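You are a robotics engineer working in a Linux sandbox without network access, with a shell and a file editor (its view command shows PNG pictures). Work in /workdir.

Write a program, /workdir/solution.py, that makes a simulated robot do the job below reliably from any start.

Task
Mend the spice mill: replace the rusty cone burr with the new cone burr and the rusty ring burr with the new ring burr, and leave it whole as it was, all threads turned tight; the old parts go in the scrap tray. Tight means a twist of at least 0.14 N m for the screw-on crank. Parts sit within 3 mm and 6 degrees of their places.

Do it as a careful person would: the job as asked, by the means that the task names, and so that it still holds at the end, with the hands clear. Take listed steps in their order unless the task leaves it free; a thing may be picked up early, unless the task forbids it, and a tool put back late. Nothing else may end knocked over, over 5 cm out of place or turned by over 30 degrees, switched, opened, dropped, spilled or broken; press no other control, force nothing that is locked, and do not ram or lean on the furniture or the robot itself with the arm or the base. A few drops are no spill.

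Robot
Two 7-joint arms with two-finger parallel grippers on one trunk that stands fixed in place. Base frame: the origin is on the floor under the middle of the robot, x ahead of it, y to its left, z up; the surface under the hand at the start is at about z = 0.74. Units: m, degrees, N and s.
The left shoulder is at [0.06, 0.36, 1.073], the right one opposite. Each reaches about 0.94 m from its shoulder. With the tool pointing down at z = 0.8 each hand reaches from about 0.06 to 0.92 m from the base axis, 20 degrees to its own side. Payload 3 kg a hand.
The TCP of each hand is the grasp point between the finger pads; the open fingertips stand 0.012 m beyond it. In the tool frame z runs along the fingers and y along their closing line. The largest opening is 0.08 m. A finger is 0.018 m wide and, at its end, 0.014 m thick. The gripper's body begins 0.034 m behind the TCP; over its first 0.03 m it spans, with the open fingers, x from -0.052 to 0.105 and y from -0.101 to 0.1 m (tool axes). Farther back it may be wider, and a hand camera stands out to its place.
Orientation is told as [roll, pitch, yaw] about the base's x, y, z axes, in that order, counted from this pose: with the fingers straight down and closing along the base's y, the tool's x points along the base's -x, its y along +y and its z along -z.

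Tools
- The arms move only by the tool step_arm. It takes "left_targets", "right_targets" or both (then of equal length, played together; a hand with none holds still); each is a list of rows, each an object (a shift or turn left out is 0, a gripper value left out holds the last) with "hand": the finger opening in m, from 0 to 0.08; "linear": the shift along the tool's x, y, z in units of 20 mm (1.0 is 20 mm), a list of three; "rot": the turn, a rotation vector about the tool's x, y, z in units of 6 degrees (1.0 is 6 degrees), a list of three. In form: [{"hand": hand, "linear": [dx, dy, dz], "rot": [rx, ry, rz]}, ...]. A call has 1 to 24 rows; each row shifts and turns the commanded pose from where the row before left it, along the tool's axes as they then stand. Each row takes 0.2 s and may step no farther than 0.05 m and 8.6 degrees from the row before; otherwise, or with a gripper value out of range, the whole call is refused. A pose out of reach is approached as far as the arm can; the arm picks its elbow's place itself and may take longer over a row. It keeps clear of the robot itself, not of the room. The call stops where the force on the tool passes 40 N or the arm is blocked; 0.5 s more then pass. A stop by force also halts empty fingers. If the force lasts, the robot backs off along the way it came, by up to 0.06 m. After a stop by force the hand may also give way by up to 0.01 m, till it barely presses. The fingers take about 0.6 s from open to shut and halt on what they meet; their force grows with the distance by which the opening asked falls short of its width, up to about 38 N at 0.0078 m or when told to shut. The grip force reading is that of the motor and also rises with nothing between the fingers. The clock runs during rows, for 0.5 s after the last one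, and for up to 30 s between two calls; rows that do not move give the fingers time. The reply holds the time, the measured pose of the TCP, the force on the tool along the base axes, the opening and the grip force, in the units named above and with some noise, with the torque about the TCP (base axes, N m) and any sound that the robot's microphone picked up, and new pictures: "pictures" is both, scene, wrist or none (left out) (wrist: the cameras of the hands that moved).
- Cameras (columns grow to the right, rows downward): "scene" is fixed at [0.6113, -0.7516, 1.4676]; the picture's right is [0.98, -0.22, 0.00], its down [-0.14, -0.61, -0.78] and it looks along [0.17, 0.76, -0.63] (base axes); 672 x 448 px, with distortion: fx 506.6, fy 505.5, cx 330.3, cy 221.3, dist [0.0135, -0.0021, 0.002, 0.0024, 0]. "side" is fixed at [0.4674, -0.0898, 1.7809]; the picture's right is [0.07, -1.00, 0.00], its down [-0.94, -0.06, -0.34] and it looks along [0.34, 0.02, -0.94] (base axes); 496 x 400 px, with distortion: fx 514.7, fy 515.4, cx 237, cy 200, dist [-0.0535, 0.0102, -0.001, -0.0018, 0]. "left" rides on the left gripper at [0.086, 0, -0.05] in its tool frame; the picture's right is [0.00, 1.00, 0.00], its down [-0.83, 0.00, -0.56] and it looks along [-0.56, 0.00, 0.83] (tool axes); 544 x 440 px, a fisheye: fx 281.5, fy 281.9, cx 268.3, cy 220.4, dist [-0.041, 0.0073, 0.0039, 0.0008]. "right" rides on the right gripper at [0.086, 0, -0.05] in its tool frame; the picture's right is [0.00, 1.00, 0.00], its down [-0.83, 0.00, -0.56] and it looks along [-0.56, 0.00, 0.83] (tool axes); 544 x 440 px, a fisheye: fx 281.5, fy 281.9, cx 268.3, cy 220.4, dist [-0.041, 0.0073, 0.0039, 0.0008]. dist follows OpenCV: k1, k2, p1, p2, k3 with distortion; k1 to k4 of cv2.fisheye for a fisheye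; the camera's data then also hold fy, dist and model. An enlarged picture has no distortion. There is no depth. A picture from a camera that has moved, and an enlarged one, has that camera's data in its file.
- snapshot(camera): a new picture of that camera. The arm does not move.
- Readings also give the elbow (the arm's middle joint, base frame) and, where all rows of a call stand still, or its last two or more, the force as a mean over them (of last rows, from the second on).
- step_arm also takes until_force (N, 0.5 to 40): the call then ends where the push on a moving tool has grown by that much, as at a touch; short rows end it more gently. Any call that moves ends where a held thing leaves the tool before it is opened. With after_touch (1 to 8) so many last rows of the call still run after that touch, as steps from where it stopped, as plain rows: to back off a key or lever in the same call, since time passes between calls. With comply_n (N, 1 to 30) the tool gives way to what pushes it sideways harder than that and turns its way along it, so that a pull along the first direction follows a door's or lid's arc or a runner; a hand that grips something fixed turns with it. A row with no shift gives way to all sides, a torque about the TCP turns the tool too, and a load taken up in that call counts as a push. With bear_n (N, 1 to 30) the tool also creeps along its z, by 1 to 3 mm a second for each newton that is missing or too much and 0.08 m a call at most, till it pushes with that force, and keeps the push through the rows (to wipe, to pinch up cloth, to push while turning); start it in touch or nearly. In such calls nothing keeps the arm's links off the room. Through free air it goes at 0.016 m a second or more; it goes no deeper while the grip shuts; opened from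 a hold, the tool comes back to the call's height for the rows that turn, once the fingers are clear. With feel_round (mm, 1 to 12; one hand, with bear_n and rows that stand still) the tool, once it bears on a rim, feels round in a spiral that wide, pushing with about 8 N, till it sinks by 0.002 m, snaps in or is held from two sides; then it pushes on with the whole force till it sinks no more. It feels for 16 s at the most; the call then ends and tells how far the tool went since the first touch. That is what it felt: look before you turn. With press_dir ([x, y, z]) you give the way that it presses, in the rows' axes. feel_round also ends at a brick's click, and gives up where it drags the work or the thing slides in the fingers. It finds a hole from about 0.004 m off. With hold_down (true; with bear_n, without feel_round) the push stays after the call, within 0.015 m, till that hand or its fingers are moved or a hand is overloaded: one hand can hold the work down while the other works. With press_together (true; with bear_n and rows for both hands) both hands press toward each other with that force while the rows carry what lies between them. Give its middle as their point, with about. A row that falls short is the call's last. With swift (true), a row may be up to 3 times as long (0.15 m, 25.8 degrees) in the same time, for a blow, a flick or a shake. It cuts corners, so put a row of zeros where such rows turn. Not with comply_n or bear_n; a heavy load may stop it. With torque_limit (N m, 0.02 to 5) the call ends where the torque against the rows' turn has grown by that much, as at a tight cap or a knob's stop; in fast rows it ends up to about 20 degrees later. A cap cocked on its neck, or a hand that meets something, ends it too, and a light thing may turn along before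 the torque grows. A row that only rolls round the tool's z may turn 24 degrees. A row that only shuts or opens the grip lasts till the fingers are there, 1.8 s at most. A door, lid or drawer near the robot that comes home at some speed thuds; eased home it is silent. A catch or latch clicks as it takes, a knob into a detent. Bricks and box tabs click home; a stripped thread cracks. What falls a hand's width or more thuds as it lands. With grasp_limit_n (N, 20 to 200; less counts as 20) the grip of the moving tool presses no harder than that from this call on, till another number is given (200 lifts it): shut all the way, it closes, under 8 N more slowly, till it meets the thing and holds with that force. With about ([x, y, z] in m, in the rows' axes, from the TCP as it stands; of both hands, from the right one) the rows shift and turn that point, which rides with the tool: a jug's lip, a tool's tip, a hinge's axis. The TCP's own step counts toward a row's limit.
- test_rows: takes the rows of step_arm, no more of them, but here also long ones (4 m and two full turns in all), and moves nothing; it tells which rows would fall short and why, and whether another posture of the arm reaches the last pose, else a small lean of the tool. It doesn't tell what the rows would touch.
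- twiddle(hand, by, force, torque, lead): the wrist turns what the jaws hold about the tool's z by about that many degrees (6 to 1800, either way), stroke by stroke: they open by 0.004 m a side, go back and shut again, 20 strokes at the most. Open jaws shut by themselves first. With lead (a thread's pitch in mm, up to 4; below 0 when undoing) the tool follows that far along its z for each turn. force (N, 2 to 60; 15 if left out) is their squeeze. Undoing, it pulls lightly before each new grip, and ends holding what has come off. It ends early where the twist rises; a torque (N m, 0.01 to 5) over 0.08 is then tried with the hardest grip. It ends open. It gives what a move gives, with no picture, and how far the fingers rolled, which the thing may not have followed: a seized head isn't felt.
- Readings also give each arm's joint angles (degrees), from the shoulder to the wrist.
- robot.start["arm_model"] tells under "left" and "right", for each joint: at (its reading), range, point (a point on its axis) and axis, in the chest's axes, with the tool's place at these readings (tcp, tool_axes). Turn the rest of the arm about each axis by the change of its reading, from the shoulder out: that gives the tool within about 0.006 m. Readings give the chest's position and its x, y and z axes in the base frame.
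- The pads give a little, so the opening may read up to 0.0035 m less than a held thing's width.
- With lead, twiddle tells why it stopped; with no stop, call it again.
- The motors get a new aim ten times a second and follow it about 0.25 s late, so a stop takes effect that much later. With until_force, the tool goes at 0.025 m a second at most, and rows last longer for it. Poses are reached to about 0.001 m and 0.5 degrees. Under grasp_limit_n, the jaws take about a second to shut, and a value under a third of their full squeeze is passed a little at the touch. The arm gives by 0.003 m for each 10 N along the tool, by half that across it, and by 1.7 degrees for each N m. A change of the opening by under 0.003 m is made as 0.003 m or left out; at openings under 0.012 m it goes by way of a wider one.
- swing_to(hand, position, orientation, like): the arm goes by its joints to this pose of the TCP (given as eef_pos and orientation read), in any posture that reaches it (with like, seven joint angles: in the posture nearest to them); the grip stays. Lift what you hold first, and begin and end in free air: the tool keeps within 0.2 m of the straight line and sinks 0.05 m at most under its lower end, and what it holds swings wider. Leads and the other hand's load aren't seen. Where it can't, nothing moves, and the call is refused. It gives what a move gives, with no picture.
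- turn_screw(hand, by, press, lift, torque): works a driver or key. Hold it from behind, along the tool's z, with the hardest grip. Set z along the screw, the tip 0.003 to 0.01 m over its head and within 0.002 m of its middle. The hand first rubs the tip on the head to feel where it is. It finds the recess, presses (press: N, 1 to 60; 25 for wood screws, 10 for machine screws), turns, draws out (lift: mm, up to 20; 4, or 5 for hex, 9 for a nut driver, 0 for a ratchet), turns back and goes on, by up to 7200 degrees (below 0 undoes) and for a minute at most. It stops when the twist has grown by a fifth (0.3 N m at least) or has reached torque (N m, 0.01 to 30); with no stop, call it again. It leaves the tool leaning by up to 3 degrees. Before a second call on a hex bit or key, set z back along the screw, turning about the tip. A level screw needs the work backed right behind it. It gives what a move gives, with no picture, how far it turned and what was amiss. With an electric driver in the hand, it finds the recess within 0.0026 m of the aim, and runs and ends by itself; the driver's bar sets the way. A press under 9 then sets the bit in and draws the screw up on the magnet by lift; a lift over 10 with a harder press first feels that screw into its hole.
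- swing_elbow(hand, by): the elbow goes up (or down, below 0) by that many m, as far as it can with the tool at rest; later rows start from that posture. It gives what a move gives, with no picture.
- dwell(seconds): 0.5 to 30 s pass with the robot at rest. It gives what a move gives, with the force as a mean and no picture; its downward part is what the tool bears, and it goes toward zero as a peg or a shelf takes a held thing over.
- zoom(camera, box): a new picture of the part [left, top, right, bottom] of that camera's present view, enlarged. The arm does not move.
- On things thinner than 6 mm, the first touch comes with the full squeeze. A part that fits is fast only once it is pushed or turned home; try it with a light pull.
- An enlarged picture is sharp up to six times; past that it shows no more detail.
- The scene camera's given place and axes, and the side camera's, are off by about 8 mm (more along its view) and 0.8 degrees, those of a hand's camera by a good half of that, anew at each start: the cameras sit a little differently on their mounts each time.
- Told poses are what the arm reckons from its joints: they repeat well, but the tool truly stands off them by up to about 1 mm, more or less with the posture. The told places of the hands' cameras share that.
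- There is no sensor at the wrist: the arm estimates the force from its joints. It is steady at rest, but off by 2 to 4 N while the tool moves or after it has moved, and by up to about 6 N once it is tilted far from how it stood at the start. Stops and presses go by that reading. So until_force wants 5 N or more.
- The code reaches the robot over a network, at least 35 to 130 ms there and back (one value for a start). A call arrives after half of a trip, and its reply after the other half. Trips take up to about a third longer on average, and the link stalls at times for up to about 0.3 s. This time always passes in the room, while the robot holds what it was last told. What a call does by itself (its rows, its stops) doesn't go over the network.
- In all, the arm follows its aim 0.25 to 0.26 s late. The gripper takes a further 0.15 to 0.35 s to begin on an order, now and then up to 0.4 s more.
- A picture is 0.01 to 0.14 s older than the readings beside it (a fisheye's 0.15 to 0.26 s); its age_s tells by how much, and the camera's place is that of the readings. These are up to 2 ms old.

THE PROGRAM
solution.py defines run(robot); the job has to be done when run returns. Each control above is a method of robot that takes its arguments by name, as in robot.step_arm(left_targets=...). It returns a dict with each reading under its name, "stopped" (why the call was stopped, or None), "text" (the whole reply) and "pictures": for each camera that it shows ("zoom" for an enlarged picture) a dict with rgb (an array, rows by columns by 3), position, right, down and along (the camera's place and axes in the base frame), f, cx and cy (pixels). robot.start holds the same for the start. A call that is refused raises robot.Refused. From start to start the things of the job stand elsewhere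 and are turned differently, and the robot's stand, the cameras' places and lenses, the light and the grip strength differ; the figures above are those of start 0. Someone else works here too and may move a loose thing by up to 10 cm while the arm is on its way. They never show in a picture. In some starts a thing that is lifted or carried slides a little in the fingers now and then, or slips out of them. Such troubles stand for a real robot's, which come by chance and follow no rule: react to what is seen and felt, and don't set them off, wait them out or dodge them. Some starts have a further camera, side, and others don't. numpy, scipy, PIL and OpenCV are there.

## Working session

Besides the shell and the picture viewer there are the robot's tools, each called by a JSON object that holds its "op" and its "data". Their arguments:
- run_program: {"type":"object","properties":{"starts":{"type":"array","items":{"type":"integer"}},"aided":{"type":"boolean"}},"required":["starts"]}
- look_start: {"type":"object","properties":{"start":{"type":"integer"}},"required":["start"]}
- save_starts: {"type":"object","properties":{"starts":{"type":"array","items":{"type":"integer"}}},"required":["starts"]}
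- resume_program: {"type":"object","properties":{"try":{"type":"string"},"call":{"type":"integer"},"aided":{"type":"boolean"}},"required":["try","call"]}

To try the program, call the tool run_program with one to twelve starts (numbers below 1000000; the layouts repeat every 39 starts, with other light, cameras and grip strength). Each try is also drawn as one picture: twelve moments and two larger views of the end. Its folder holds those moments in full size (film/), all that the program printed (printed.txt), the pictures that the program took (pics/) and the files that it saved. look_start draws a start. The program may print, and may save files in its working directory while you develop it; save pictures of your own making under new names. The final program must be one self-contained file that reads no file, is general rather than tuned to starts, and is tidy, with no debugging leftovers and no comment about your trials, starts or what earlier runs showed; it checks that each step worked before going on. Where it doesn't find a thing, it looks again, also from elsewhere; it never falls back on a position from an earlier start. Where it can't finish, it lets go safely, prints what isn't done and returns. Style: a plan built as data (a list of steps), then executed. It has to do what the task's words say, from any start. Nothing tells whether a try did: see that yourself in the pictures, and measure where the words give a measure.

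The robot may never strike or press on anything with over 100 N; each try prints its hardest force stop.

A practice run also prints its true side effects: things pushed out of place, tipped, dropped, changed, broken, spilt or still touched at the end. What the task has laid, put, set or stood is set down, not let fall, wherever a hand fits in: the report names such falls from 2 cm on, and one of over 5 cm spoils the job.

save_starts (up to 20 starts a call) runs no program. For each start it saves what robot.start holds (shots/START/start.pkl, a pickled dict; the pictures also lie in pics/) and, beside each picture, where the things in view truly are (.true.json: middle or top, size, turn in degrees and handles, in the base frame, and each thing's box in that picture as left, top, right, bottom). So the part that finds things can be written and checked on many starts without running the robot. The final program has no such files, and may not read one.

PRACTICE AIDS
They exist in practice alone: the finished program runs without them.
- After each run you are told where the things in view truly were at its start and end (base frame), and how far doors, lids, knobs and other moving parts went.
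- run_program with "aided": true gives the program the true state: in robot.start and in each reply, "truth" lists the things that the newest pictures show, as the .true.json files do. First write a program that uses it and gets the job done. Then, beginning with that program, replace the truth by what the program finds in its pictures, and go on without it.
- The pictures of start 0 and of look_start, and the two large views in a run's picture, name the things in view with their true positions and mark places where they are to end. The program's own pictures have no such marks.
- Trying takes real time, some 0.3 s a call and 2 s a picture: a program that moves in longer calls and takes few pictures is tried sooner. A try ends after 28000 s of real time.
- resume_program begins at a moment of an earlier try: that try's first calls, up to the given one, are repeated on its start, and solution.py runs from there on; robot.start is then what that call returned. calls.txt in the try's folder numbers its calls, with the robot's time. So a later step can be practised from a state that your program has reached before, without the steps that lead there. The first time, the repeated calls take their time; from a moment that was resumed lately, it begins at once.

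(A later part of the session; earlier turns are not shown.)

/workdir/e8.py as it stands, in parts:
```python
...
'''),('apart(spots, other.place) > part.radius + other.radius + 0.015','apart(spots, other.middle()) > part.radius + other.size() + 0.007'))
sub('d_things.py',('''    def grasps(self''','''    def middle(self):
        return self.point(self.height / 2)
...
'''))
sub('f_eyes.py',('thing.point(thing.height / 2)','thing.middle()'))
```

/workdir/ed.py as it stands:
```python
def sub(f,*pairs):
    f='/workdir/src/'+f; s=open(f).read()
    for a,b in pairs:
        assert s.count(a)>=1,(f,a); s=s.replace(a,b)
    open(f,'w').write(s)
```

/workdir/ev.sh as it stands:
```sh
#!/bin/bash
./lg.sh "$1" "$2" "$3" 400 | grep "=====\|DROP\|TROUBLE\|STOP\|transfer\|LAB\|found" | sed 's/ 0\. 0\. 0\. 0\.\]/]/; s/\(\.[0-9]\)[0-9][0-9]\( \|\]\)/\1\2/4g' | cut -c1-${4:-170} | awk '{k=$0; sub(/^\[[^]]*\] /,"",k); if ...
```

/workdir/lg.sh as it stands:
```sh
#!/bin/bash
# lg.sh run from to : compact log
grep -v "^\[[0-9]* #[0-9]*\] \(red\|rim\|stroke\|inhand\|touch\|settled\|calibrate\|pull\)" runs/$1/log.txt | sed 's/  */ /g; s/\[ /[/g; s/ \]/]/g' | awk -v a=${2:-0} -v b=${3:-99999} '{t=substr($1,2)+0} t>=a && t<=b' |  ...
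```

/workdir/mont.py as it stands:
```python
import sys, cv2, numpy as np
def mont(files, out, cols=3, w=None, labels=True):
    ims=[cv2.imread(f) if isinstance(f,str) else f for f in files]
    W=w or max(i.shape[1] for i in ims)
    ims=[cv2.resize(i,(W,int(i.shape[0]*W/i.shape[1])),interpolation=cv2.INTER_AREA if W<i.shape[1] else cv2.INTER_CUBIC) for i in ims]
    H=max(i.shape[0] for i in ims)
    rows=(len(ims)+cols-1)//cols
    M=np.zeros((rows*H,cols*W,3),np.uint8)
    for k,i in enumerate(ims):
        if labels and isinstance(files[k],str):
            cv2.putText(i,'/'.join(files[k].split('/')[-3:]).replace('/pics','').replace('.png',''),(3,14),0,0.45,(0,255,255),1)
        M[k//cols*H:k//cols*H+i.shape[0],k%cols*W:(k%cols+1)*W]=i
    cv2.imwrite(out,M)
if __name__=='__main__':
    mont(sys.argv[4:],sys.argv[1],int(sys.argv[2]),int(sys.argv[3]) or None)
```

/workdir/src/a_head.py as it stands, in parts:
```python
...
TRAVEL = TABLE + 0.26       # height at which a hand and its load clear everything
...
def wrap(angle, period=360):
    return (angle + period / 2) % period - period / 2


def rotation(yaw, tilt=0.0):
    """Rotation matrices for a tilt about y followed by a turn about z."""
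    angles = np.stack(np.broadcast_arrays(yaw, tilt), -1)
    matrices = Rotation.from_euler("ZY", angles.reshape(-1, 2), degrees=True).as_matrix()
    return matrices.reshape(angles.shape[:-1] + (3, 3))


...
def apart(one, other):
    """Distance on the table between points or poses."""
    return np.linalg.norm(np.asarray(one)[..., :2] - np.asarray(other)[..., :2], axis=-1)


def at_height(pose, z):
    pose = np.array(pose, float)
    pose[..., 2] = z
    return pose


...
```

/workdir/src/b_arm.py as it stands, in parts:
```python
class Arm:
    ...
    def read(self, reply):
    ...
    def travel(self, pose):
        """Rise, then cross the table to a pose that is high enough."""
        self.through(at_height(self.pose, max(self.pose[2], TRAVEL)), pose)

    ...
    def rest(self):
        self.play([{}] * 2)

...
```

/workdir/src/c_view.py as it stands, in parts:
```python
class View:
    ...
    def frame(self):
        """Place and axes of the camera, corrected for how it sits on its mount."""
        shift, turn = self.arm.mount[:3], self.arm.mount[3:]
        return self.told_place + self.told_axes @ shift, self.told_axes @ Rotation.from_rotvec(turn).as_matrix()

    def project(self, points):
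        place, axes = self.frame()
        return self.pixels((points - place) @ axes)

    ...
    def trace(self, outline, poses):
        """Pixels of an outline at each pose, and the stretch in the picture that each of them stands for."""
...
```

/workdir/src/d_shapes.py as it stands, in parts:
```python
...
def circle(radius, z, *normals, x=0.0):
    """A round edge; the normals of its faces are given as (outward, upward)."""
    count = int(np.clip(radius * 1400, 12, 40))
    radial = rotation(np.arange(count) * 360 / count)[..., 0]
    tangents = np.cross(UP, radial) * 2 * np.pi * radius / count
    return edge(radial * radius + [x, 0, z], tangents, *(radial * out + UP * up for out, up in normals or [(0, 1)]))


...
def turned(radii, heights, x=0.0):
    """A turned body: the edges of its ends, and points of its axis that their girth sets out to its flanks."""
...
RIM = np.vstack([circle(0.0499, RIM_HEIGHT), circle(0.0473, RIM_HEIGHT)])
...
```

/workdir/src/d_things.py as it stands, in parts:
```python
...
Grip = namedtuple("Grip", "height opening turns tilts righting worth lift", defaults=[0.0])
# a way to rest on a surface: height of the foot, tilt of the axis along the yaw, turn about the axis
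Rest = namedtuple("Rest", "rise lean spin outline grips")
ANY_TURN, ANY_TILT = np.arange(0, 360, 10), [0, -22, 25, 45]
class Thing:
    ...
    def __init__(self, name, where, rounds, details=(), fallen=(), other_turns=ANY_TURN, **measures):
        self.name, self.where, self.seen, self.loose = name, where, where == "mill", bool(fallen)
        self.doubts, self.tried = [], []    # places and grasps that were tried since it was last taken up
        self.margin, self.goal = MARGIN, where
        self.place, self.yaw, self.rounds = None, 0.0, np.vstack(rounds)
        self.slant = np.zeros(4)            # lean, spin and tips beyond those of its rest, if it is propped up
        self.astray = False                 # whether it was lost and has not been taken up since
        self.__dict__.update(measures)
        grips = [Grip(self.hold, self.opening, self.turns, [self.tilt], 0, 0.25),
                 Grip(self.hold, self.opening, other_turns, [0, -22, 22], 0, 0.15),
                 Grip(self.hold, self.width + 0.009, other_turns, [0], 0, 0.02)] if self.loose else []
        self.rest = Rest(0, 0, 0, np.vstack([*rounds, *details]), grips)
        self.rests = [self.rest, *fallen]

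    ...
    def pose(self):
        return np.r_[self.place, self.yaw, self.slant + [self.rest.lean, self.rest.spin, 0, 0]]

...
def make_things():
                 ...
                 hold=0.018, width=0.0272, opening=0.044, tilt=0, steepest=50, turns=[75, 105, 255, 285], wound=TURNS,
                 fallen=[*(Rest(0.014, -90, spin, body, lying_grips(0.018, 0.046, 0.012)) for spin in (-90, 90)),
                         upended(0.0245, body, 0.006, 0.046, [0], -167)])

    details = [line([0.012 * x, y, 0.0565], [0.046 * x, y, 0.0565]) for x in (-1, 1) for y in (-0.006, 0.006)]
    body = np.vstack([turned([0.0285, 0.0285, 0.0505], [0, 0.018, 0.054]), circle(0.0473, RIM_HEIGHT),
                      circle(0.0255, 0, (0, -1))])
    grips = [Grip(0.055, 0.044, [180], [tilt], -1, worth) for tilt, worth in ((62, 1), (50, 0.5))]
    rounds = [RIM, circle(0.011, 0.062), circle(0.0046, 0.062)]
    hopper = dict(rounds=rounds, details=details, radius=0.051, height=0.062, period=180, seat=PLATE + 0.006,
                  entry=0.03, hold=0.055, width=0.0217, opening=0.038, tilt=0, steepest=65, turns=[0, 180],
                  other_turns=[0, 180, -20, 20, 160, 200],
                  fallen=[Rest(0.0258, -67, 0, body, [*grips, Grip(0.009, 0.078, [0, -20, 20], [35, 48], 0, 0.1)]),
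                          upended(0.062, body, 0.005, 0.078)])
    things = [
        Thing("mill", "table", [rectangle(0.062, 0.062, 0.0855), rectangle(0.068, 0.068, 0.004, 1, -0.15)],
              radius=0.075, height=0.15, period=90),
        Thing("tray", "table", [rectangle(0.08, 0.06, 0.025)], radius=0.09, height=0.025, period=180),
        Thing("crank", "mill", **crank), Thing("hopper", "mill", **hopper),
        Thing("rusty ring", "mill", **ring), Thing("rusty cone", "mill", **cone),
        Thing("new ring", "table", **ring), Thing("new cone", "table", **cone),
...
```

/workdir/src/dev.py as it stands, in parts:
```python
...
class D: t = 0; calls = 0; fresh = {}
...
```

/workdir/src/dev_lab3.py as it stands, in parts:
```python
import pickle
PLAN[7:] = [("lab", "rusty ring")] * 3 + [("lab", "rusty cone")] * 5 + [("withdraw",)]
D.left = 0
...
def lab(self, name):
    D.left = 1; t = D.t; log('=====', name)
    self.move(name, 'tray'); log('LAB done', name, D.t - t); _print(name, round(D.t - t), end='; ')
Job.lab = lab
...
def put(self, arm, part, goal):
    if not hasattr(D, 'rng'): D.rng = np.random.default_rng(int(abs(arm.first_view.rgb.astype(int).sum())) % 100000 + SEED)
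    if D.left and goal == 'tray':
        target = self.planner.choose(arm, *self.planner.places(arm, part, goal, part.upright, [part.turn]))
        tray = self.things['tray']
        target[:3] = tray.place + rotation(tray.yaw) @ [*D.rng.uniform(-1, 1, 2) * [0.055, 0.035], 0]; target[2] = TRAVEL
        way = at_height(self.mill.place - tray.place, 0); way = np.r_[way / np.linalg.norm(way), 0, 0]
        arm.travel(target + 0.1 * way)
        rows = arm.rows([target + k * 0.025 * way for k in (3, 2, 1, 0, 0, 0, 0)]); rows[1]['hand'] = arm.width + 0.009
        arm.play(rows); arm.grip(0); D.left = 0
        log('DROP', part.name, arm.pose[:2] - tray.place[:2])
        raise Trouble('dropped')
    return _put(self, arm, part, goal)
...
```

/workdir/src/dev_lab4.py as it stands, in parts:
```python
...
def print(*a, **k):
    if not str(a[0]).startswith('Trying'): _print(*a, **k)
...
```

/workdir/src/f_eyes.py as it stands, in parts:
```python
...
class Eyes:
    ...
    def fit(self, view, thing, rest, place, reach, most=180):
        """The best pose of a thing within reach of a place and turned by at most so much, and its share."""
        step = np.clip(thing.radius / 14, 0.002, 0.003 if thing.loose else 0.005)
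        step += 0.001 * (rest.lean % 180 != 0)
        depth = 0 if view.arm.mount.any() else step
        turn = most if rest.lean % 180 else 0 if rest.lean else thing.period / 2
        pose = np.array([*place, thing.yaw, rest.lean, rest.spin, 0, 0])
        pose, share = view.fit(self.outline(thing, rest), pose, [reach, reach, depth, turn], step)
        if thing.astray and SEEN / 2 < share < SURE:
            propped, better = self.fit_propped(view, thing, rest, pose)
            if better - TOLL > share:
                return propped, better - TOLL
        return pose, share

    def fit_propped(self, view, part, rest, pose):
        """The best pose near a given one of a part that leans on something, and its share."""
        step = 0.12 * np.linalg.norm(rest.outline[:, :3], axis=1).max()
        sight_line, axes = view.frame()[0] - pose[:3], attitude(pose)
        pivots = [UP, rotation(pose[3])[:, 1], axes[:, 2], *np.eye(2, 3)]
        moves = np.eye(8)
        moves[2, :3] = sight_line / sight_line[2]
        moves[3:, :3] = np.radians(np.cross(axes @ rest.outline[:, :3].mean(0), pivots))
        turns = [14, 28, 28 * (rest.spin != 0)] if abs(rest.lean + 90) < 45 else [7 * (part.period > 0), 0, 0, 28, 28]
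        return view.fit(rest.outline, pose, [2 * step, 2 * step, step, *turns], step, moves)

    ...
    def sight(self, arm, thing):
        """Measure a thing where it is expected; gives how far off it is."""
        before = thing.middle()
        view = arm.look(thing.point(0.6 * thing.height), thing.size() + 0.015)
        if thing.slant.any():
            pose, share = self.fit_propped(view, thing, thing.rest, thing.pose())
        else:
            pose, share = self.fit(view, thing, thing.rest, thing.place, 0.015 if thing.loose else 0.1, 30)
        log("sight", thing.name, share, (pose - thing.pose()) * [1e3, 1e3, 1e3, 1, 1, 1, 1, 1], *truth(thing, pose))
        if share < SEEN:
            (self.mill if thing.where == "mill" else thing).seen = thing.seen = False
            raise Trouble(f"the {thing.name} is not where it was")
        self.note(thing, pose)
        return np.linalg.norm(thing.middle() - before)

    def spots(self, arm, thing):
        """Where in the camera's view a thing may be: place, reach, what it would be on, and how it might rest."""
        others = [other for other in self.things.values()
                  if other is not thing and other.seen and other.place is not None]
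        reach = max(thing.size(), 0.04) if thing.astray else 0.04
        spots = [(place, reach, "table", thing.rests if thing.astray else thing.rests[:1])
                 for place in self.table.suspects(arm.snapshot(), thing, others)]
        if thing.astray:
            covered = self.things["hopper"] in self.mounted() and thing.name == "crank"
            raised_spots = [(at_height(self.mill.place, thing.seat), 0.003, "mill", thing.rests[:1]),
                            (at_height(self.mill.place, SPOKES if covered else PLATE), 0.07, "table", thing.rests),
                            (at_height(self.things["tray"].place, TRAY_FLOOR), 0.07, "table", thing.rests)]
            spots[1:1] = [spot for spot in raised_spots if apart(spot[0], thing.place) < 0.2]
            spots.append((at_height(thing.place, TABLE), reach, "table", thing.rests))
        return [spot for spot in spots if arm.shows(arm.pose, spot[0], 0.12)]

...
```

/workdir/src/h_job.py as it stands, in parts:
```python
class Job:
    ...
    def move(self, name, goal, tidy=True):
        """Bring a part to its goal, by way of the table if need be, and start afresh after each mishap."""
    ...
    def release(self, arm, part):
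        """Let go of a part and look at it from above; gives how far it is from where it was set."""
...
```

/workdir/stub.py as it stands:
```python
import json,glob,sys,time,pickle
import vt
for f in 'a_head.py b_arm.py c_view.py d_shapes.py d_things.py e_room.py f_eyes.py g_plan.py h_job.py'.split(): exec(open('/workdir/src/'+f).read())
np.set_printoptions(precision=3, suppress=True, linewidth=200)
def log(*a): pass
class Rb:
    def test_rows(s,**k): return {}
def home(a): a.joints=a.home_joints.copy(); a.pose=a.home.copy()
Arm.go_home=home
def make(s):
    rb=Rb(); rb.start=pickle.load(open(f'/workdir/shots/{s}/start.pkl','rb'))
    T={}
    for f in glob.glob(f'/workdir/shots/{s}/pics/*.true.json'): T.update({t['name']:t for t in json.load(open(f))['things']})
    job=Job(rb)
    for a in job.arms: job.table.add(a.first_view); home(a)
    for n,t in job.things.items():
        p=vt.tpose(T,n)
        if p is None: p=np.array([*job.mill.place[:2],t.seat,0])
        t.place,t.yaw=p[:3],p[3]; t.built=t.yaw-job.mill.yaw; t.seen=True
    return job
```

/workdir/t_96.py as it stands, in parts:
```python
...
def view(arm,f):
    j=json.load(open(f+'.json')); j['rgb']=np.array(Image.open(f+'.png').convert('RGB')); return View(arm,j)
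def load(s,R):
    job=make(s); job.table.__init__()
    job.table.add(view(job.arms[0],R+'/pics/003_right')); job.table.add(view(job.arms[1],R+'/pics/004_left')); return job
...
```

View /workdir/runs/047_start29/film.png

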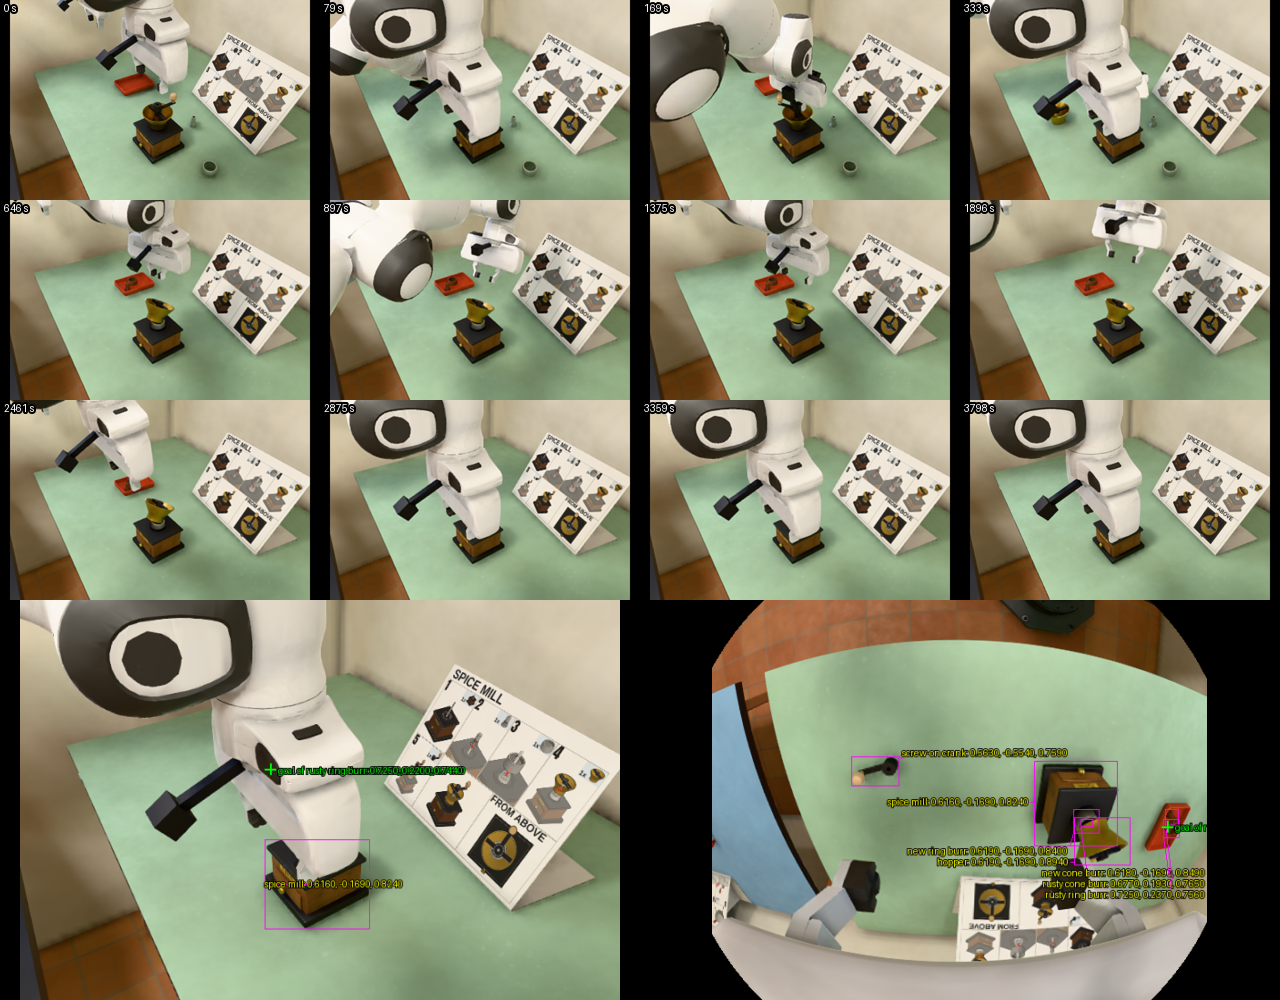

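```bash
cd /workdir && cat > t_perch.py <<'EOF'
from t_96 import *
import os
job=make(0); th=job.things['hopper']; body=th.rests[1].outline; arm=job.arms[0]
cases=[('047_start29',[0.619,-0.169],460,640),('044_start93',[0.541,-0.091],400,640),('044_start90',[0.591,0.016],490,690)]
step=float(sys.argv[1]) if len(sys.argv)>1 else 0.006
for run,xy,a,b in cases:
    n=0; last=None
    for f in sorted(glob.glob(f'runs/{run}/pics/*_zoom.json')):
        k=int(os.path.basename(f).split('_')[0])
        if not a<=k<=b: continue
        j=json.load(open(f))
        if last is not None and np.linalg.norm(np.array(j['position'])-last)<0.01: continue
        v=view(arm,f[:-5]); px=v.project(np.array([*xy,0.885])+0.055*np.vstack([np.eye(3),-np.eye(3)]))
        if not ((px>0)&(px<v.size)).all(): continue
        last=np.array(j['position'])
        t=time.time(); pose,share=v.fit(body,np.array([*xy,0.858,0,-35,0,0,0]),[0.012,0.012,0.012,180,27],step)
        print(run,k,'cam',(last-[*xy,0.885]).round(2),'share %.2f'%share,((pose[:3]-[*xy,0])*1e3).round(0),round(wrap(pose[3])),round(pose[4]),'%.1fs'%(time.time()-t),flush=True)
        n+=1
        if n>=7: break
EOF
timeout 560 python3 t_perch.py
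```

```text
047_start29 465 cam [-0.08 -0.03  0.2 ] share 0.58 [-15.  -1. 858.] -161 -29 2.9s
047_start29 476 cam [ 0.01 -0.03  0.23] share 0.55 [-15. -12. 860.] -155 -28 2.9s
047_start29 486 cam [-0.05 -0.06  0.3 ] share 0.44 [-15.  -3. 848.] -159 -27 3.3s
047_start29 499 cam [-0.07 -0.22  0.21] share 0.38 [-18.  -3. 857.] -162 -29 2.8s
047_start29 511 cam [-0.16  0.09  0.29] share 0.52 [-17.  -4. 857.] -159 -27 2.8s
047_start29 518 cam [ 0.13 -0.2   0.22] share 0.31 [-18. -11. 863.] -162 -30 2.8s
047_start29 528 cam [-0.26 -0.15  0.31] share 0.66 [-10.  -1. 858.] -161 -29 2.9s
044_start93 406 cam [-0.08 -0.04  0.2 ] share 0.47 [  7.  -5. 870.] -55 -53 3.0s
044_start93 418 cam [ 0.01 -0.02  0.23] share 0.54 [  3.  -2. 868.] -55 -53 3.0s
044_start93 430 cam [-0.08  0.02  0.29] share 0.50 [  7.  -6. 867.] -55 -53 3.0s
044_start93 440 cam [ 0.03 -0.14  0.3 ] share 0.62 [  7.  -5. 865.] -55 -55 3.0s
044_start93 458 cam [-0.07 -0.04  0.2 ] share 0.48 [  7.  -5. 870.] -55 -53 2.9s
044_start93 469 cam [ 0.02 -0.03  0.23] share 0.55 [  3.  -3. 868.] -56 -53 3.2s
044_start93 479 cam [-0.08  0.02  0.29] share 0.59 [  7.  -6. 867.] -55 -53 3.0s
044_start90 502 cam [-0.02  0.02  0.21] share 0.43 [ 11. -17. 839.] 102 -11 2.8s
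044_start90 540 cam [-0.07 -0.05  0.2 ] share 0.42 [  6. -12. 861.] -85 -28 3.1s
044_start90 552 cam [ 0.02 -0.02  0.23] share 0.62 [  2. -11. 866.] -86 -29 3.0s
044_start90 566 cam [-0.02  0.11  0.3 ] share 0.67 [ -6.  -0. 870.] -92 -12 3.0s
044_start90 591 cam [-0.04  0.27  0.21] share 0.32 [  0.  -9. 864.] -87 -25 2.9s
044_start90 604 cam [-0.02 -0.24  0.3 ] share 0.55 [  5. -14. 866.] -85 -28 2.9s
044_start90 628 cam [-0.23  0.2   0.32] share 0.59 [ -5. -18. 868.] -83 -30 2.8s
```

```bash
cd /workdir && cat > t_perch2.py <<'EOF'
from t_96 import *
from mont import mont
job=make(0); th=job.things['hopper']; arm=job.arms[0]
body=th.rests[1].outline
alt=np.vstack([th.rounds, turned([0.0285,0.0505],[0.018,0.054])[:18]])
print(len(body),len(alt))
cases=[('047_start29',[0.619,-0.169],[465,476,486,499,511,518,528]),('044_start93',[0.541,-0.091],[406,418,430,440]),('044_start90',[0.591,0.016],[502,540,552,566,591,604,628])]
ims=[]
for run,xy,ks in cases:
    for k in ks:
        v=view(arm,f'runs/{run}/pics/{k}_zoom'); out=[]
        im=v.rgb[:,:,::-1].copy()
        for o,c in (body,(0,0,255)),(alt,(255,255,0)):
            pose,share=v.fit(o,np.array([*xy,0.858,0,-35,0,0,0]),[0.018,0.018,0.012,180,27],0.006)
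            out+=['| %.2f'%share,((pose[:3]-[*xy,0])*1e3).round(0),round(wrap(pose[3])),round(pose[4])]
            if o is body:
                px,st=v.trace(np.float32(o),pose[None])
                for p,s in zip(px[0],st[0]):
                    if np.abs(s).sum()>0: cv2.circle(im,(int(p[0]),int(p[1])),3,c,-1)
        print(run,k,*out,flush=True)
        c=v.project(np.array([[*xy,0.885]]))[0]; r=int(0.085*v.focal[0]/np.linalg.norm(v.frame()[0]-[*xy,0.885]))
        ims.append(cv2.resize(cv2.getRectSubPix(im,(2*r,2*r),(float(c[0]),float(c[1]))),(230,230)))
mont(ims,'m1.png',6)
EOF
timeout 560 python3 t_perch2.py
```

```text
180 125
047_start29 465 | 0.58 [-15.  -1. 858.] -161 -29 | 0.60 [-15.  -1. 857.] -161 -29
047_start29 476 | 0.66 [-17. -10. 857.] -159 -28 | 0.68 [-17. -10. 858.] -159 -28
047_start29 486 | 0.67 [-18.  -3. 858.] -161 -28 | 0.69 [-18.  -3. 859.] -161 -29
047_start29 499 | 0.37 [-12.  10. 848.] -166 -31 | 0.66 [-17.  10. 842.] -155 -42
047_start29 511 | 0.52 [-18.  -4. 858.] -159 -28 | 0.55 [-18.  -3. 859.] -161 -29
047_start29 518 | 0.31 [-19.  -7. 858.] -160 -30 | 0.64 [-19.  11. 860.] -60 -70
047_start29 528 | 0.64 [-11.  -1. 859.] -161 -29 | 0.55 [ -5.   1. 846.] -153 -66
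044_start93 406 | 0.37 [ 13.  -8. 850.] -60 -58 | 0.36 [ 12. -10. 852.] -61 -59
044_start93 418 | 0.54 [  3.  -2. 868.] -55 -53 | 0.63 [  3.  -3. 869.] -56 -53
044_start93 430 | 0.50 [  7.  -6. 867.] -55 -53 | 0.56 [  7.  -6. 867.] -55 -53
044_start93 440 | 0.62 [  7.  -5. 865.] -55 -55 | 0.69 [  7.   0. 852.] -54 -55
044_start90 502 | 0.43 [  8. -18. 840.] 125 -10 | 0.41 [  8. -19. 840.] 127 -10
044_start90 540 | 0.49 [  5. -15. 867.] -86 -29 | 0.62 [  5. -15. 867.] -86 -29
044_start90 552 | 0.62 [  2. -11. 866.] -86 -29 | 0.72 [  2. -11. 868.] -85 -30
044_start90 566 | 0.67 [ -6.  -0. 870.] -92 -12 | 0.72 [ -6. -10. 874.] -91 -25
044_start90 591 | 0.33 [ -2.  -9. 864.] -92 -25 | 0.48 [-23.  24. 841.] 127 -36
044_start90 604 | 0.55 [  5. -14. 866.] -85 -28 | 0.41 [  9.  -2. 837.] -83 -43
044_start90 628 | 0.64 [ -7. -17. 869.] -85 -30 | 0.79 [-10. -15. 872.] -86 -30
```

View /workdir/m1.png

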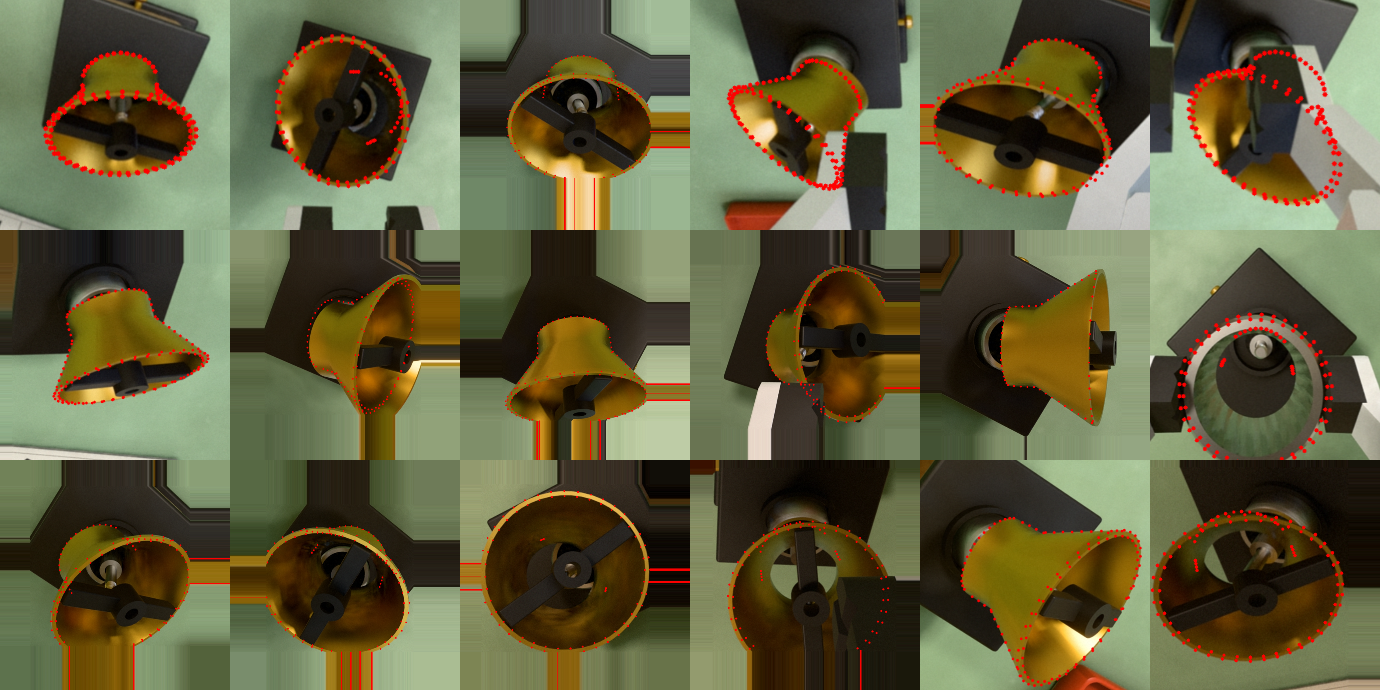

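```bash
cd /workdir && python3 - <<'EOF'
from ed import sub
sub('d_things.py',
("""# a way to rest on a surface: height of the foot, tilt of the axis along the yaw, turn about the axis
Rest = namedtuple("Rest", "rise lean spin outline grips")""",
"""# a way to rest: height of the foot, tilt of the axis along the yaw, turn about the axis; how far the tilt may vary
Rest = namedtuple("Rest", "rise lean spin outline grips play", defaults=[0])"""),
("""        self.__dict__.update(measures)
""","""        self.hangs = []                     # ways in which it can hang askew on the shaft
        self.__dict__.update(measures)
"""),
("""    rounds = [RIM, circle(0.011, 0.062), circle(0.0046, 0.062)]
""","""    hung = [Grip(0.055, 0.044, [180], [35], -1, 1), Grip(0.055, 0.044, [0], [-35], 1, 0.7),
            Grip(0.055, 0.044, [180], [20], -1, 0.5)]
    rounds = [RIM, circle(0.011, 0.062), circle(0.0046, 0.062)]
"""),
("""                  other_turns=[0, 180, -20, 20, 160, 200],
""","""                  other_turns=[0, 180, -20, 20, 160, 200], hangs=[Rest(0, -35, 0, body, hung, play=27)],
"""))
sub('f_eyes.py',
("""        pose = np.array([*place, thing.yaw, rest.lean, rest.spin, 0, 0])
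""","""        pose = np.array([*place, thing.yaw, rest.lean, rest.spin, 0, 0])
        if rest.play:
            return view.fit(rest.outline, pose, [reach, reach, 0.012, turn, rest.play], 0.006)
"""),
("def fit_propped(self, view, part, rest, pose):","def fit_propped(self, view, part, rest, pose, doubt=0.0):"),
("if abs(rest.lean + 90) < 45 else","if abs(rest.lean + 90) < 60 else"),
("[2 * step, 2 * step, step, *turns], step, moves)","[2 * step, 2 * step, step, *turns], step, moves, doubt)"),
("self.fit_propped(view, thing, thing.rest, thing.pose())","self.fit_propped(view, thing, thing.rest, thing.pose(), doubt=4)"),
("""0.003, "mill", thing.rests[:1]),
""","""0.003, "mill", thing.rests[:1]),
                            (at_height(self.mill.place, thing.seat + 0.024), 0.018, "table", thing.hangs),
"""),
("spots[1:1] = [spot for spot in raised_spots if apart(spot[0], thing.place) < 0.2]","spots[1:1] = [spot for spot in raised_spots if spot[3] and apart(spot[0], thing.place) < 0.2]"))
EOF
cat > t_perch3.py <<'EOF'
from t_96 import *
import os,re
job=make(0); th=job.things['hopper']; arm=job.arms[0]; rest=th.hangs[0]
# pictures of the mill without its hopper
for run,xy,a,b in [('045_start20',[0.522,-0.043],215,400),('045_start21',[0.605,-0.024],215,400),('045_start24',[0.635,-0.002],230,400),('045_start26',[0.633,-0.125],215,400),('045_start28',[0.656,-0.123],260,450)]:
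    out=[]
    for f in sorted(glob.glob(f'runs/{run}/pics/*_zoom.json')):
        k=int(os.path.basename(f).split('_')[0])
        if not a<=k<=b or len(out)>5: continue
        v=view(arm,f[:-5]); px=v.project(np.array([*xy,0.87])+0.04*np.vstack([np.eye(3),-np.eye(3)]))
        if not ((px>0)&(px<v.size)).all() or v.told_place[2]<1.02: continue
        pose,share=job.eyes.fit(v,th,rest,np.array([*xy,0.858]),0.018); out.append((k,round(float(share),2),round(pose[4])))
    print(run,out,flush=True)
EOF
timeout 500 python3 t_perch3.py
python3 - <<'EOF'
s=open('/workdir/src/dev_lab3.py').read()
s=s.replace('PLAN[7:] = [("lab", "rusty ring")] * 3 + [("lab", "rusty cone")] * 5 + [("withdraw",)]','PLAN[6:] = [("lab", "hopper")] * 4 + [("lab", "crank")] * 2 + [("withdraw",)]\nJob.screw = lambda self, arm, crank: None\nJob.tighten = lambda self, arm, crank: self.release(arm, crank)')
s=s.replace("self.move(name, 'tray')","self.move(name, 'mill')").replace("goal == 'tray'","goal == 'mill'")
s=s.replace("    D.left = 1; t = D.t;","    if D.t > 1800: return\n    D.left = 1; t = D.t;")
a=s.index("        tray = self.things['tray']"); b=s.index("        arm.travel(target + 0.1")
s=s[:a]+'''        tray = self.mill
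        target[:3] = tray.place + [*D.rng.uniform(-1, 1, 2) * 0.018, 0]; target[2] = TRAVEL
        way = np.r_[rotation(D.rng.uniform(90, 270))[:, 0] * 0.4, 0, 0]
'''+s[b:]
open('/workdir/src/dev_lab5.py','w').write(s)
EOF
python3 mkfinal.py; ./mk dev_lab5.py
```

```text
045_start20 [(238, 0.21, -17), (274, 0.22, -26), (323, 0.21, -31), (357, 0.4, -10), (358, 0.37, -10), (387, 0.3, -53)]
045_start21 [(228, 0.25, -12), (262, 0.24, -15), (315, 0.21, -13), (316, 0.2, -40), (320, 0.28, -69), (350, 0.49, -6)]
045_start24 [(247, 0.22, -21), (281, 0.26, -18), (336, 0.2, -29), (337, 0.12, -57), (340, 0.25, -64), (369, 0.45, -8)]
045_start26 [(221, 0.22, -9), (256, 0.24, -17), (311, 0.2, -47), (312, 0.16, -43), (343, 0.46, -5), (344, 0.49, -1)]
045_start28 [(269, 0.21, -32), (318, 0.17, -61), (442, 0.44, -8), (443, 0.34, -11)]
1352 lines
1444 ../solution.py
```

{"op": "run_program", "data": {"starts": [29,12,15], "aided": true}}

```text
start 29: the program ran to its end; ended at 1359 s after 652 calls; force stops 0; side effects: cm hopper on the floor; cm scrap was pushed out of place; picture: runs/048_start29/film.png
truly, at the start (base frame, m): spice mill middle [0.616, -0.169, 0.824], turned -88.0 degrees; new cone burr middle [0.787, -0.155, 0.761], turned 88.0 degrees; new ring burr middle [0.695, -0.356, 0.752], turned 51.0 degrees; hopper middle [0.619, -0.169, 0.865], turned -88.0 degrees; screw-on crank middle [0.649, -0.168, 0.915], turned -88.0 degrees; rusty cone burr middle [0.619, -0.169, 0.849], turned -88.0 degrees; rusty ring burr middle [0.619, -0.169, 0.84], turned -88.0 degrees; scrap top [0.725, 0.22, 0.744], turned -90.0 degrees; scrap tray middle [0.725, 0.22, 0.752], turned -90.0 degrees
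truly, at the end (base frame, m): spice mill middle [0.616, -0.169, 0.824], turned -88.0 degrees; new cone burr middle [0.787, -0.155, 0.761], turned 88.0 degrees; new ring burr middle [0.695, -0.356, 0.752], turned 51.0 degrees; hopper middle [-0.706, -0.024, 0.031], turned -39.0 degrees; screw-on crank middle [0.565, -0.555, 0.759], turned -166.0 degrees; rusty cone burr middle [0.619, -0.168, 0.849], turned -88.0 degrees; rusty ring burr middle [0.619, -0.169, 0.84], turned -88.0 degrees; scrap top [0.761, 0.277, 0.744], turned -110.0 degrees
hopper 294; hopper 298; Stopped: the hopper is not to be found. Not done:
('lab', 'hopper')
('lab', 'hopper')
('lab', 'crank')
('lab', 'crank')
('withdraw',)

start 12: the program ran to its end; ended at 1016 s after 500 calls; force stops 0; side effects: cm hopper on the floor; picture: runs/048_start12/film.png
truly, at the start (base frame, m): spice mill middle [0.588, 0.016, 0.824], turned -93.0 degrees; new cone burr middle [0.561, -0.196, 0.761], turned 177.0 degrees; new ring burr middle [0.705, -0.119, 0.752], turned -79.0 degrees; hopper middle [0.591, 0.016, 0.865], turned -93.0 degrees; screw-on crank middle [0.621, 0.014, 0.915], turned -93.0 degrees; rusty cone burr middle [0.591, 0.016, 0.849], turned -93.0 degrees; rusty ring burr middle [0.591, 0.016, 0.84], turned -93.0 degrees; scrap top [0.725, 0.27, 0.744], turned -90.0 degrees
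truly, at the end (base frame, m): spice mill middle [0.587, 0.016, 0.824], turned -93.0 degrees; new cone burr middle [0.556, -0.236, 0.761], turned -169.0 degrees; new ring burr middle [0.706, -0.12, 0.752], turned -79.0 degrees; hopper middle [0.931, -0.952, 0.038], turned 174.0 degrees; screw-on crank middle [0.669, -0.415, 0.759], turned -165.0 degrees; rusty cone burr middle [0.59, 0.016, 0.849], turned -94.0 degrees; rusty ring burr middle [0.59, 0.016, 0.84], turned -100.0 degrees; scrap top [0.725, 0.27, 0.744], turned -90.0 degrees
hopper 118; hopper 188; Stopped: the hopper is not to be found. Not done:
('lab', 'hopper')
('lab', 'hopper')
('lab', 'crank')
('lab', 'crank')
('withdraw',)

start 15: the program ran to its end; ended at 1839 s after 897 calls; force stops 1, the hardest at 40 N; side effects: none; picture: runs/048_start15/film.png
truly, at the start (base frame, m): spice mill middle [0.538, -0.092, 0.824], turned -87.0 degrees; new cone burr middle [0.67, -0.219, 0.761], turned 177.0 degrees; new ring burr middle [0.469, -0.332, 0.752], turned 143.0 degrees; hopper middle [0.541, -0.091, 0.865], turned -87.0 degrees; screw-on crank middle [0.571, -0.09, 0.915], turned -87.0 degrees; rusty cone burr middle [0.541, -0.091, 0.849], turned -87.0 degrees; rusty ring burr middle [0.541, -0.091, 0.84], turned -87.0 degrees; scrap top [0.625, 0.22, 0.744], turned -90.0 degrees
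truly, at the end (base frame, m): spice mill middle [0.538, -0.091, 0.824], turned -87.0 degrees; new cone burr middle [0.67, -0.219, 0.761], turned 177.0 degrees; new ring burr middle [0.457, -0.386, 0.752], turned 135.0 degrees; hopper middle [0.541, -0.092, 0.865], turned 98.0 degrees; screw-on crank middle [0.571, -0.09, 0.923], turned -87.0 degrees; rusty cone burr middle [0.541, -0.091, 0.849], turned -86.0 degrees; rusty ring burr middle [0.541, -0.092, 0.84], turned -88.0 degrees; scrap top [0.625, 0.22, 0.744], turned -90.0 degrees; scrap tray middle [0.625, 0.22, 0.752], turned -90.0 degrees
hopper 222; hopper 264; hopper 148; hopper 228; crank 570; crank 164; The mill is mended.
```

```bash
cd /workdir; for r in 29 12 15; do echo "== $r"; ./ev.sh 048_start$r 200 9999 150 | grep -v "STOP step.*held thing\|found tray" | sed 's/the right arm was stopped: stopped in//; s/the commanded pose.*//' | head -64; done
```

```text
== 29
[269 #170] ===== hopper
[269 #170] transfer hopper right [0.618 -0.169 0.903 91.8 0.] 0 1.0 mill
[300 #189] DROP hopper [-0.007 -0.014]
[300 #189] TROUBLE dropped
[307 #200] found hopper table 0.62 [0.641 -0.24 0.766 102.192 -67. 0. 0. 0.] truth [0.646, -0.266, 0.7] 67 -153.0
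[307 #200] transfer hopper right [0.651 -0.289 0.787 -77.8 50.] -1 0.5 table
[439 #243] found hopper table 0.55 [0.463 0.066 0.766 539.4 -67. 0. 0. 0.] truth [0.492, 0.066, 0.7] 67 128.0
[459 #246] transfer hopper left [0.514 0.066 0.787 -0.5 62.] -1 1 table
[515 #277] found hopper table 0.78 [0.487 0.071 0.74 337.389] err [1.7 -0.0 0.] tilt 0
[515 #277] transfer hopper left [0.487 0.071 0.809 -202.6 0.] 0 1.0 mill
[564 #302] LAB done hopper 294.5
[564 #302] ===== hopper
[564 #302] transfer hopper left [0.621 -0.17 0.903 -88.667 0.] 0 1.0 mill
[592 #322] DROP hopper [0.004 0.015]
[592 #322] TROUBLE dropped
[639 #337] found hopper table 0.79 [0.625 0.197 0.802 451.3 -180. 0. 0. 0.]
[639 #337] transfer hopper left [0.625 0.197 0.797 -198.6 -27.] 1 1 table
[702 #371] found hopper table 0.61 [0.503 0.106 0.766 11.2 -67. 0. 0. 0.] truth [0.473, 0.101, 0.7] 67 120.0
[729 #374] transfer hopper right [0.453 0.096 0.787 191.2 62.] -1 1 table
[762 #391] TROUBLE  row 9 (right hand): the held thing left the tool; 
[772 #397] found hopper table 0.76 [0.503 0.116 0.74 -44.593] err [0.0 -0.7 0.] tilt 0
[772 #397] transfer hopper right [0.503 0.116 0.809 -44.5 0.] 0 1.0 mill
[800 #412] TROUBLE  row 5 (right hand): the held thing left the tool; 
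[808 #418] found hopper table 0.76 [0.504 0.117 0.74 -44.384] err [-0.3 -0.7 0.] tilt 0
[808 #418] transfer hopper right [0.504 0.117 0.809 -44.3 0.] 0 1.0 mill
[862 #447] LAB done hopper 298.2
[862 #447] ===== hopper
[862 #447] transfer hopper right [0.619 -0.169 0.903 91.9 0.] 0 1.0 mill
[884 #462] DROP hopper [-0.008 -0.]
[884 #462] TROUBLE dropped
[1344 #581] STOPPED Traceback (most recent call last):
== 12
[232 #144] ===== hopper
[232 #144] transfer hopper right [0.59 0.015 0.903 87.325 0.] 0 1.0 mill
[258 #160] DROP hopper [0.014 -0.005]
[258 #160] TROUBLE dropped
[265 #166] found hopper table 0.69 [0.637 -0.187 0.766 -43.0 -67. 0. 0. 0.] truth [0.615, -0.167, 0.7] 67 -125.0
[265 #166] transfer hopper right [0.631 -0.181 0.769 -23.0 35.] 0 0.1 table
[296 #179] TROUBLE  row 8 (right hand): the held thing left the tool; 
[303 #185] found hopper table 0.84 [0.471 -0.138 0.74 46.31] err [-0.529 -0.6 0.] tilt 0
[303 #185] transfer hopper right [0.471 -0.138 0.809 46.31 0.] 0 1.0 mill
[350 #213] LAB done hopper 118.1
[350 #213] ===== hopper
[350 #213] transfer hopper right [0.591 0.015 0.903 87.2 0.] 0 1.0 mill
[377 #232] DROP hopper [0.001 -0.017]
[377 #232] TROUBLE dropped
[434 #249] found hopper table 0.77 [0.523 -0.359 0.766 147.8 -67. 0. 0. 0.] truth [0.546, -0.375, 0.7] 67 -122.0
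[434 #249] transfer hopper right [0.566 -0.386 0.787 -32.1 50.] -1 0.5 table
[474 #265] TROUBLE  row 5 (right hand): the held thing left the tool; 
[484 #271] found hopper table 0.86 [0.42 -0.132 0.74 110.508] err [0.308 -0.0 0.] tilt 0
[495 #274] transfer hopper left [0.42 -0.132 0.809 -69.492 0.] 0 1.0 mill
[538 #303] LAB done hopper 188.2
[538 #303] ===== hopper
[538 #303] transfer hopper left [0.59 0.016 0.903 -93.945 0.] 0 1.0 mill
[564 #321] DROP hopper [-0.013 0.001]
[564 #321] TROUBLE dropped
[988 #446] STOPPED Traceback (most recent call last):
== 15
[236 #155] ===== hopper
[236 #155] transfer hopper right [0.542 -0.091 0.903 92.46 0.] 0 1.0 mill
[261 #171] DROP hopper [0.004 0.004]
[261 #171] TROUBLE dropped
[312 #194] found hopper table 0.6 [0.542 -0.083 0.869 -265.2 -52.7 0. 0. 0.] truth [0.543, -0.109, 0.8] 53 -90.0
[312 #194] transfer hopper right [0.546 -0.127 0.902 -85.2 52.7] -1 1 table
[404 #222] found hopper table 0.9 [0.486 0.105 0.74 -2.963] err [0.6 1.1 0.] tilt 0
[404 #222] transfer hopper right [0.486 0.105 0.809 177.0 0.] 0 1.0 mill
[458 #253] LAB done hopper 222.2
[458 #253] ===== hopper
[458 #253] transfer hopper right [0.542 -0.09 0.903 92.294 0.] 0 1.0 mill
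[486 #273] DROP hopper [0.008 -0.003]
[486 #273] TROUBLE dropped
[620 #311] found hopper table 0.65 [0.545 -0.097 0.865 -67.9 -55.4 0. 0. 0.] truth [0.534, -0.075, 0.8] 53 84.0
[620 #311] transfer hopper right [0.528 -0.055 0.896 112.0 55.4] -1 1 table
[676 #338] found hopper table 0.89 [0.487 0.106 0.74 -15.99] err [0.647 1.0 0.] tilt 0
[676 #338] transfer hopper right [0.487 0.106 0.809 164.01 0.] 0 1.0 mill
[722 #362] LAB done hopper 263.7
[722 #362] ===== hopper
[722 #362] transfer hopper right [0.542 -0.091 0.903 92.2 0.] 0 1.0 mill
[748 #381] DROP hopper [0.003 -0.009]
[748 #381] TROUBLE dropped
[755 #389] found hopper table 0.73 [0.548 -0.091 0.844 23.87 -24.8 0. 0. 0.] truth [0.533, -0.097, 0.8] 19 93.0
[755 #389] transfer hopper right [0.526 -0.1 0.894 203.87 24.867] -1 1 table
[814 #418] found hopper table 0.87 [0.485 0.106 0.74 57.31] err [0.467 1.3 0.] tilt 0
[826 #421] transfer hopper left [0.485 0.106 0.809 57.31 0.] 0 1.0 mill
[870 #450] LAB done hopper 148.1
[870 #450] ===== hopper
[870 #450] transfer hopper left [0.541 -0.093 0.903 -88.3 0.] 0 1.0 mill
[896 #469] DROP hopper [-0.013 0.012]
[896 #469] TROUBLE dropped
[903 #475] found hopper table 0.71 [0.412 -0.104 0.807 -79.1 -180. 0. 1.3 -23.3] truth [0.426, -0.101, 0.7] 156 -76.0
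[903 #475] transfer hopper left [0.414 -0.104 0.802 -29.1 -27.] 1 1 table
[931 #489] STOP step_arm stopped in row 1 (left hand): the force on the tool passed its limit at 40 N (the readings
[984 #512] found hopper table 0.59 [0.501 0.113 0.766 21.5 -67. 0. 0. 0.] truth [0.474, 0.103, 0.7] 67 -83.0
[984 #512] transfer hopper left [0.454 0.094 0.787 -158.4 62.] -1 1 table
[1048 #539] found hopper table 0.84 [0.482 0.104 0.74 50.683] err [-0.0 -1.3 0.] tilt 0
[1048 #539] transfer hopper left [0.482 0.104 0.809 50.6 0.] 0 1.0 mill
[1098 #566] LAB done hopper 227.6
[1098 #566] ===== crank
[1103 #569] transfer crank right [0.66 -0.455 0.758 30.124 0.] 0 1.0 mill
[1132 #586] DROP crank [-0. -0.013]
[1132 #586] TROUBLE dropped
[1139 #595] found crank table 0.62 [0.98 -0.174 0.762 61.129 0. 0. 5.63 26.6] truth [0.464, -0.297, 0.7] 167 73.0
[1139 #595] TROUBLE no arm can take the crank
[1344 #624] found crank table 0.54 [0.431 -0.289 0.764 163.7 -167. 0. 0. 0.] truth [0.464, -0.297, 0.7] 167 73.0
[1427 #627] transfer crank right [0.432 -0.289 0.759 163.7 -27.] 1 1 table
[1483 #657] found crank table 0.66 [0.384 0.142 0.754 163.7 -90. 90. 0. 0.] truth [0.393, 0.106, 0.7] 90 -107.0
[1483 #657] transfer crank right [0.401 0.137 0.755 163.7 -22.] 1 1 table
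[1555 #686] found crank table 0.71 [0.416 0.108 0.74 113.506] err [0.7 1.3 0.] tilt 0
[1555 #686] transfer crank right [0.416 0.108 0.758 218.5 0.] 0 1.0 mill
[1586 #693] TROUBLE the crank is not where it was
[1597 #700] found crank table 0.61 [0.378 0.077 0.74 119.706] err [0.6 1.0 0.] tilt 0
[1621 #703] transfer crank left [0.378 0.077 0.758 44.7 0.] 0 1.0 mill
[1663 #729] STOP step_arm stopped in row 3 (left hand): it sank and bears again, or is held from two sides; the comm
[1668 #733] LAB done crank 570.2
[1668 #733] ===== crank
[1668 #733] transfer crank left [0.541 -0.093 0.921 -71.9 0.] 0 1.0 mill
[1713 #763] DROP crank [0.012 -0.009]
[1713 #763] TROUBLE dropped
[1719 #769] found crank table 0.8 [0.475 -0.37 0.742 -139.698 0. 0. 35.13 -28.6] err [-60.6 -80.2 1.6] tilt 0
[1741 #772] transfer crank right [0.466 -0.38 0.754 80.302 -22.] 0 0.15 table
[1747 #775] TROUBLE the crank is not where it was
[1755 #782] found crank table 0.69 [0.536 -0.29 0.74 19.362] err [1.122 -0.0 0.] tilt 0
```

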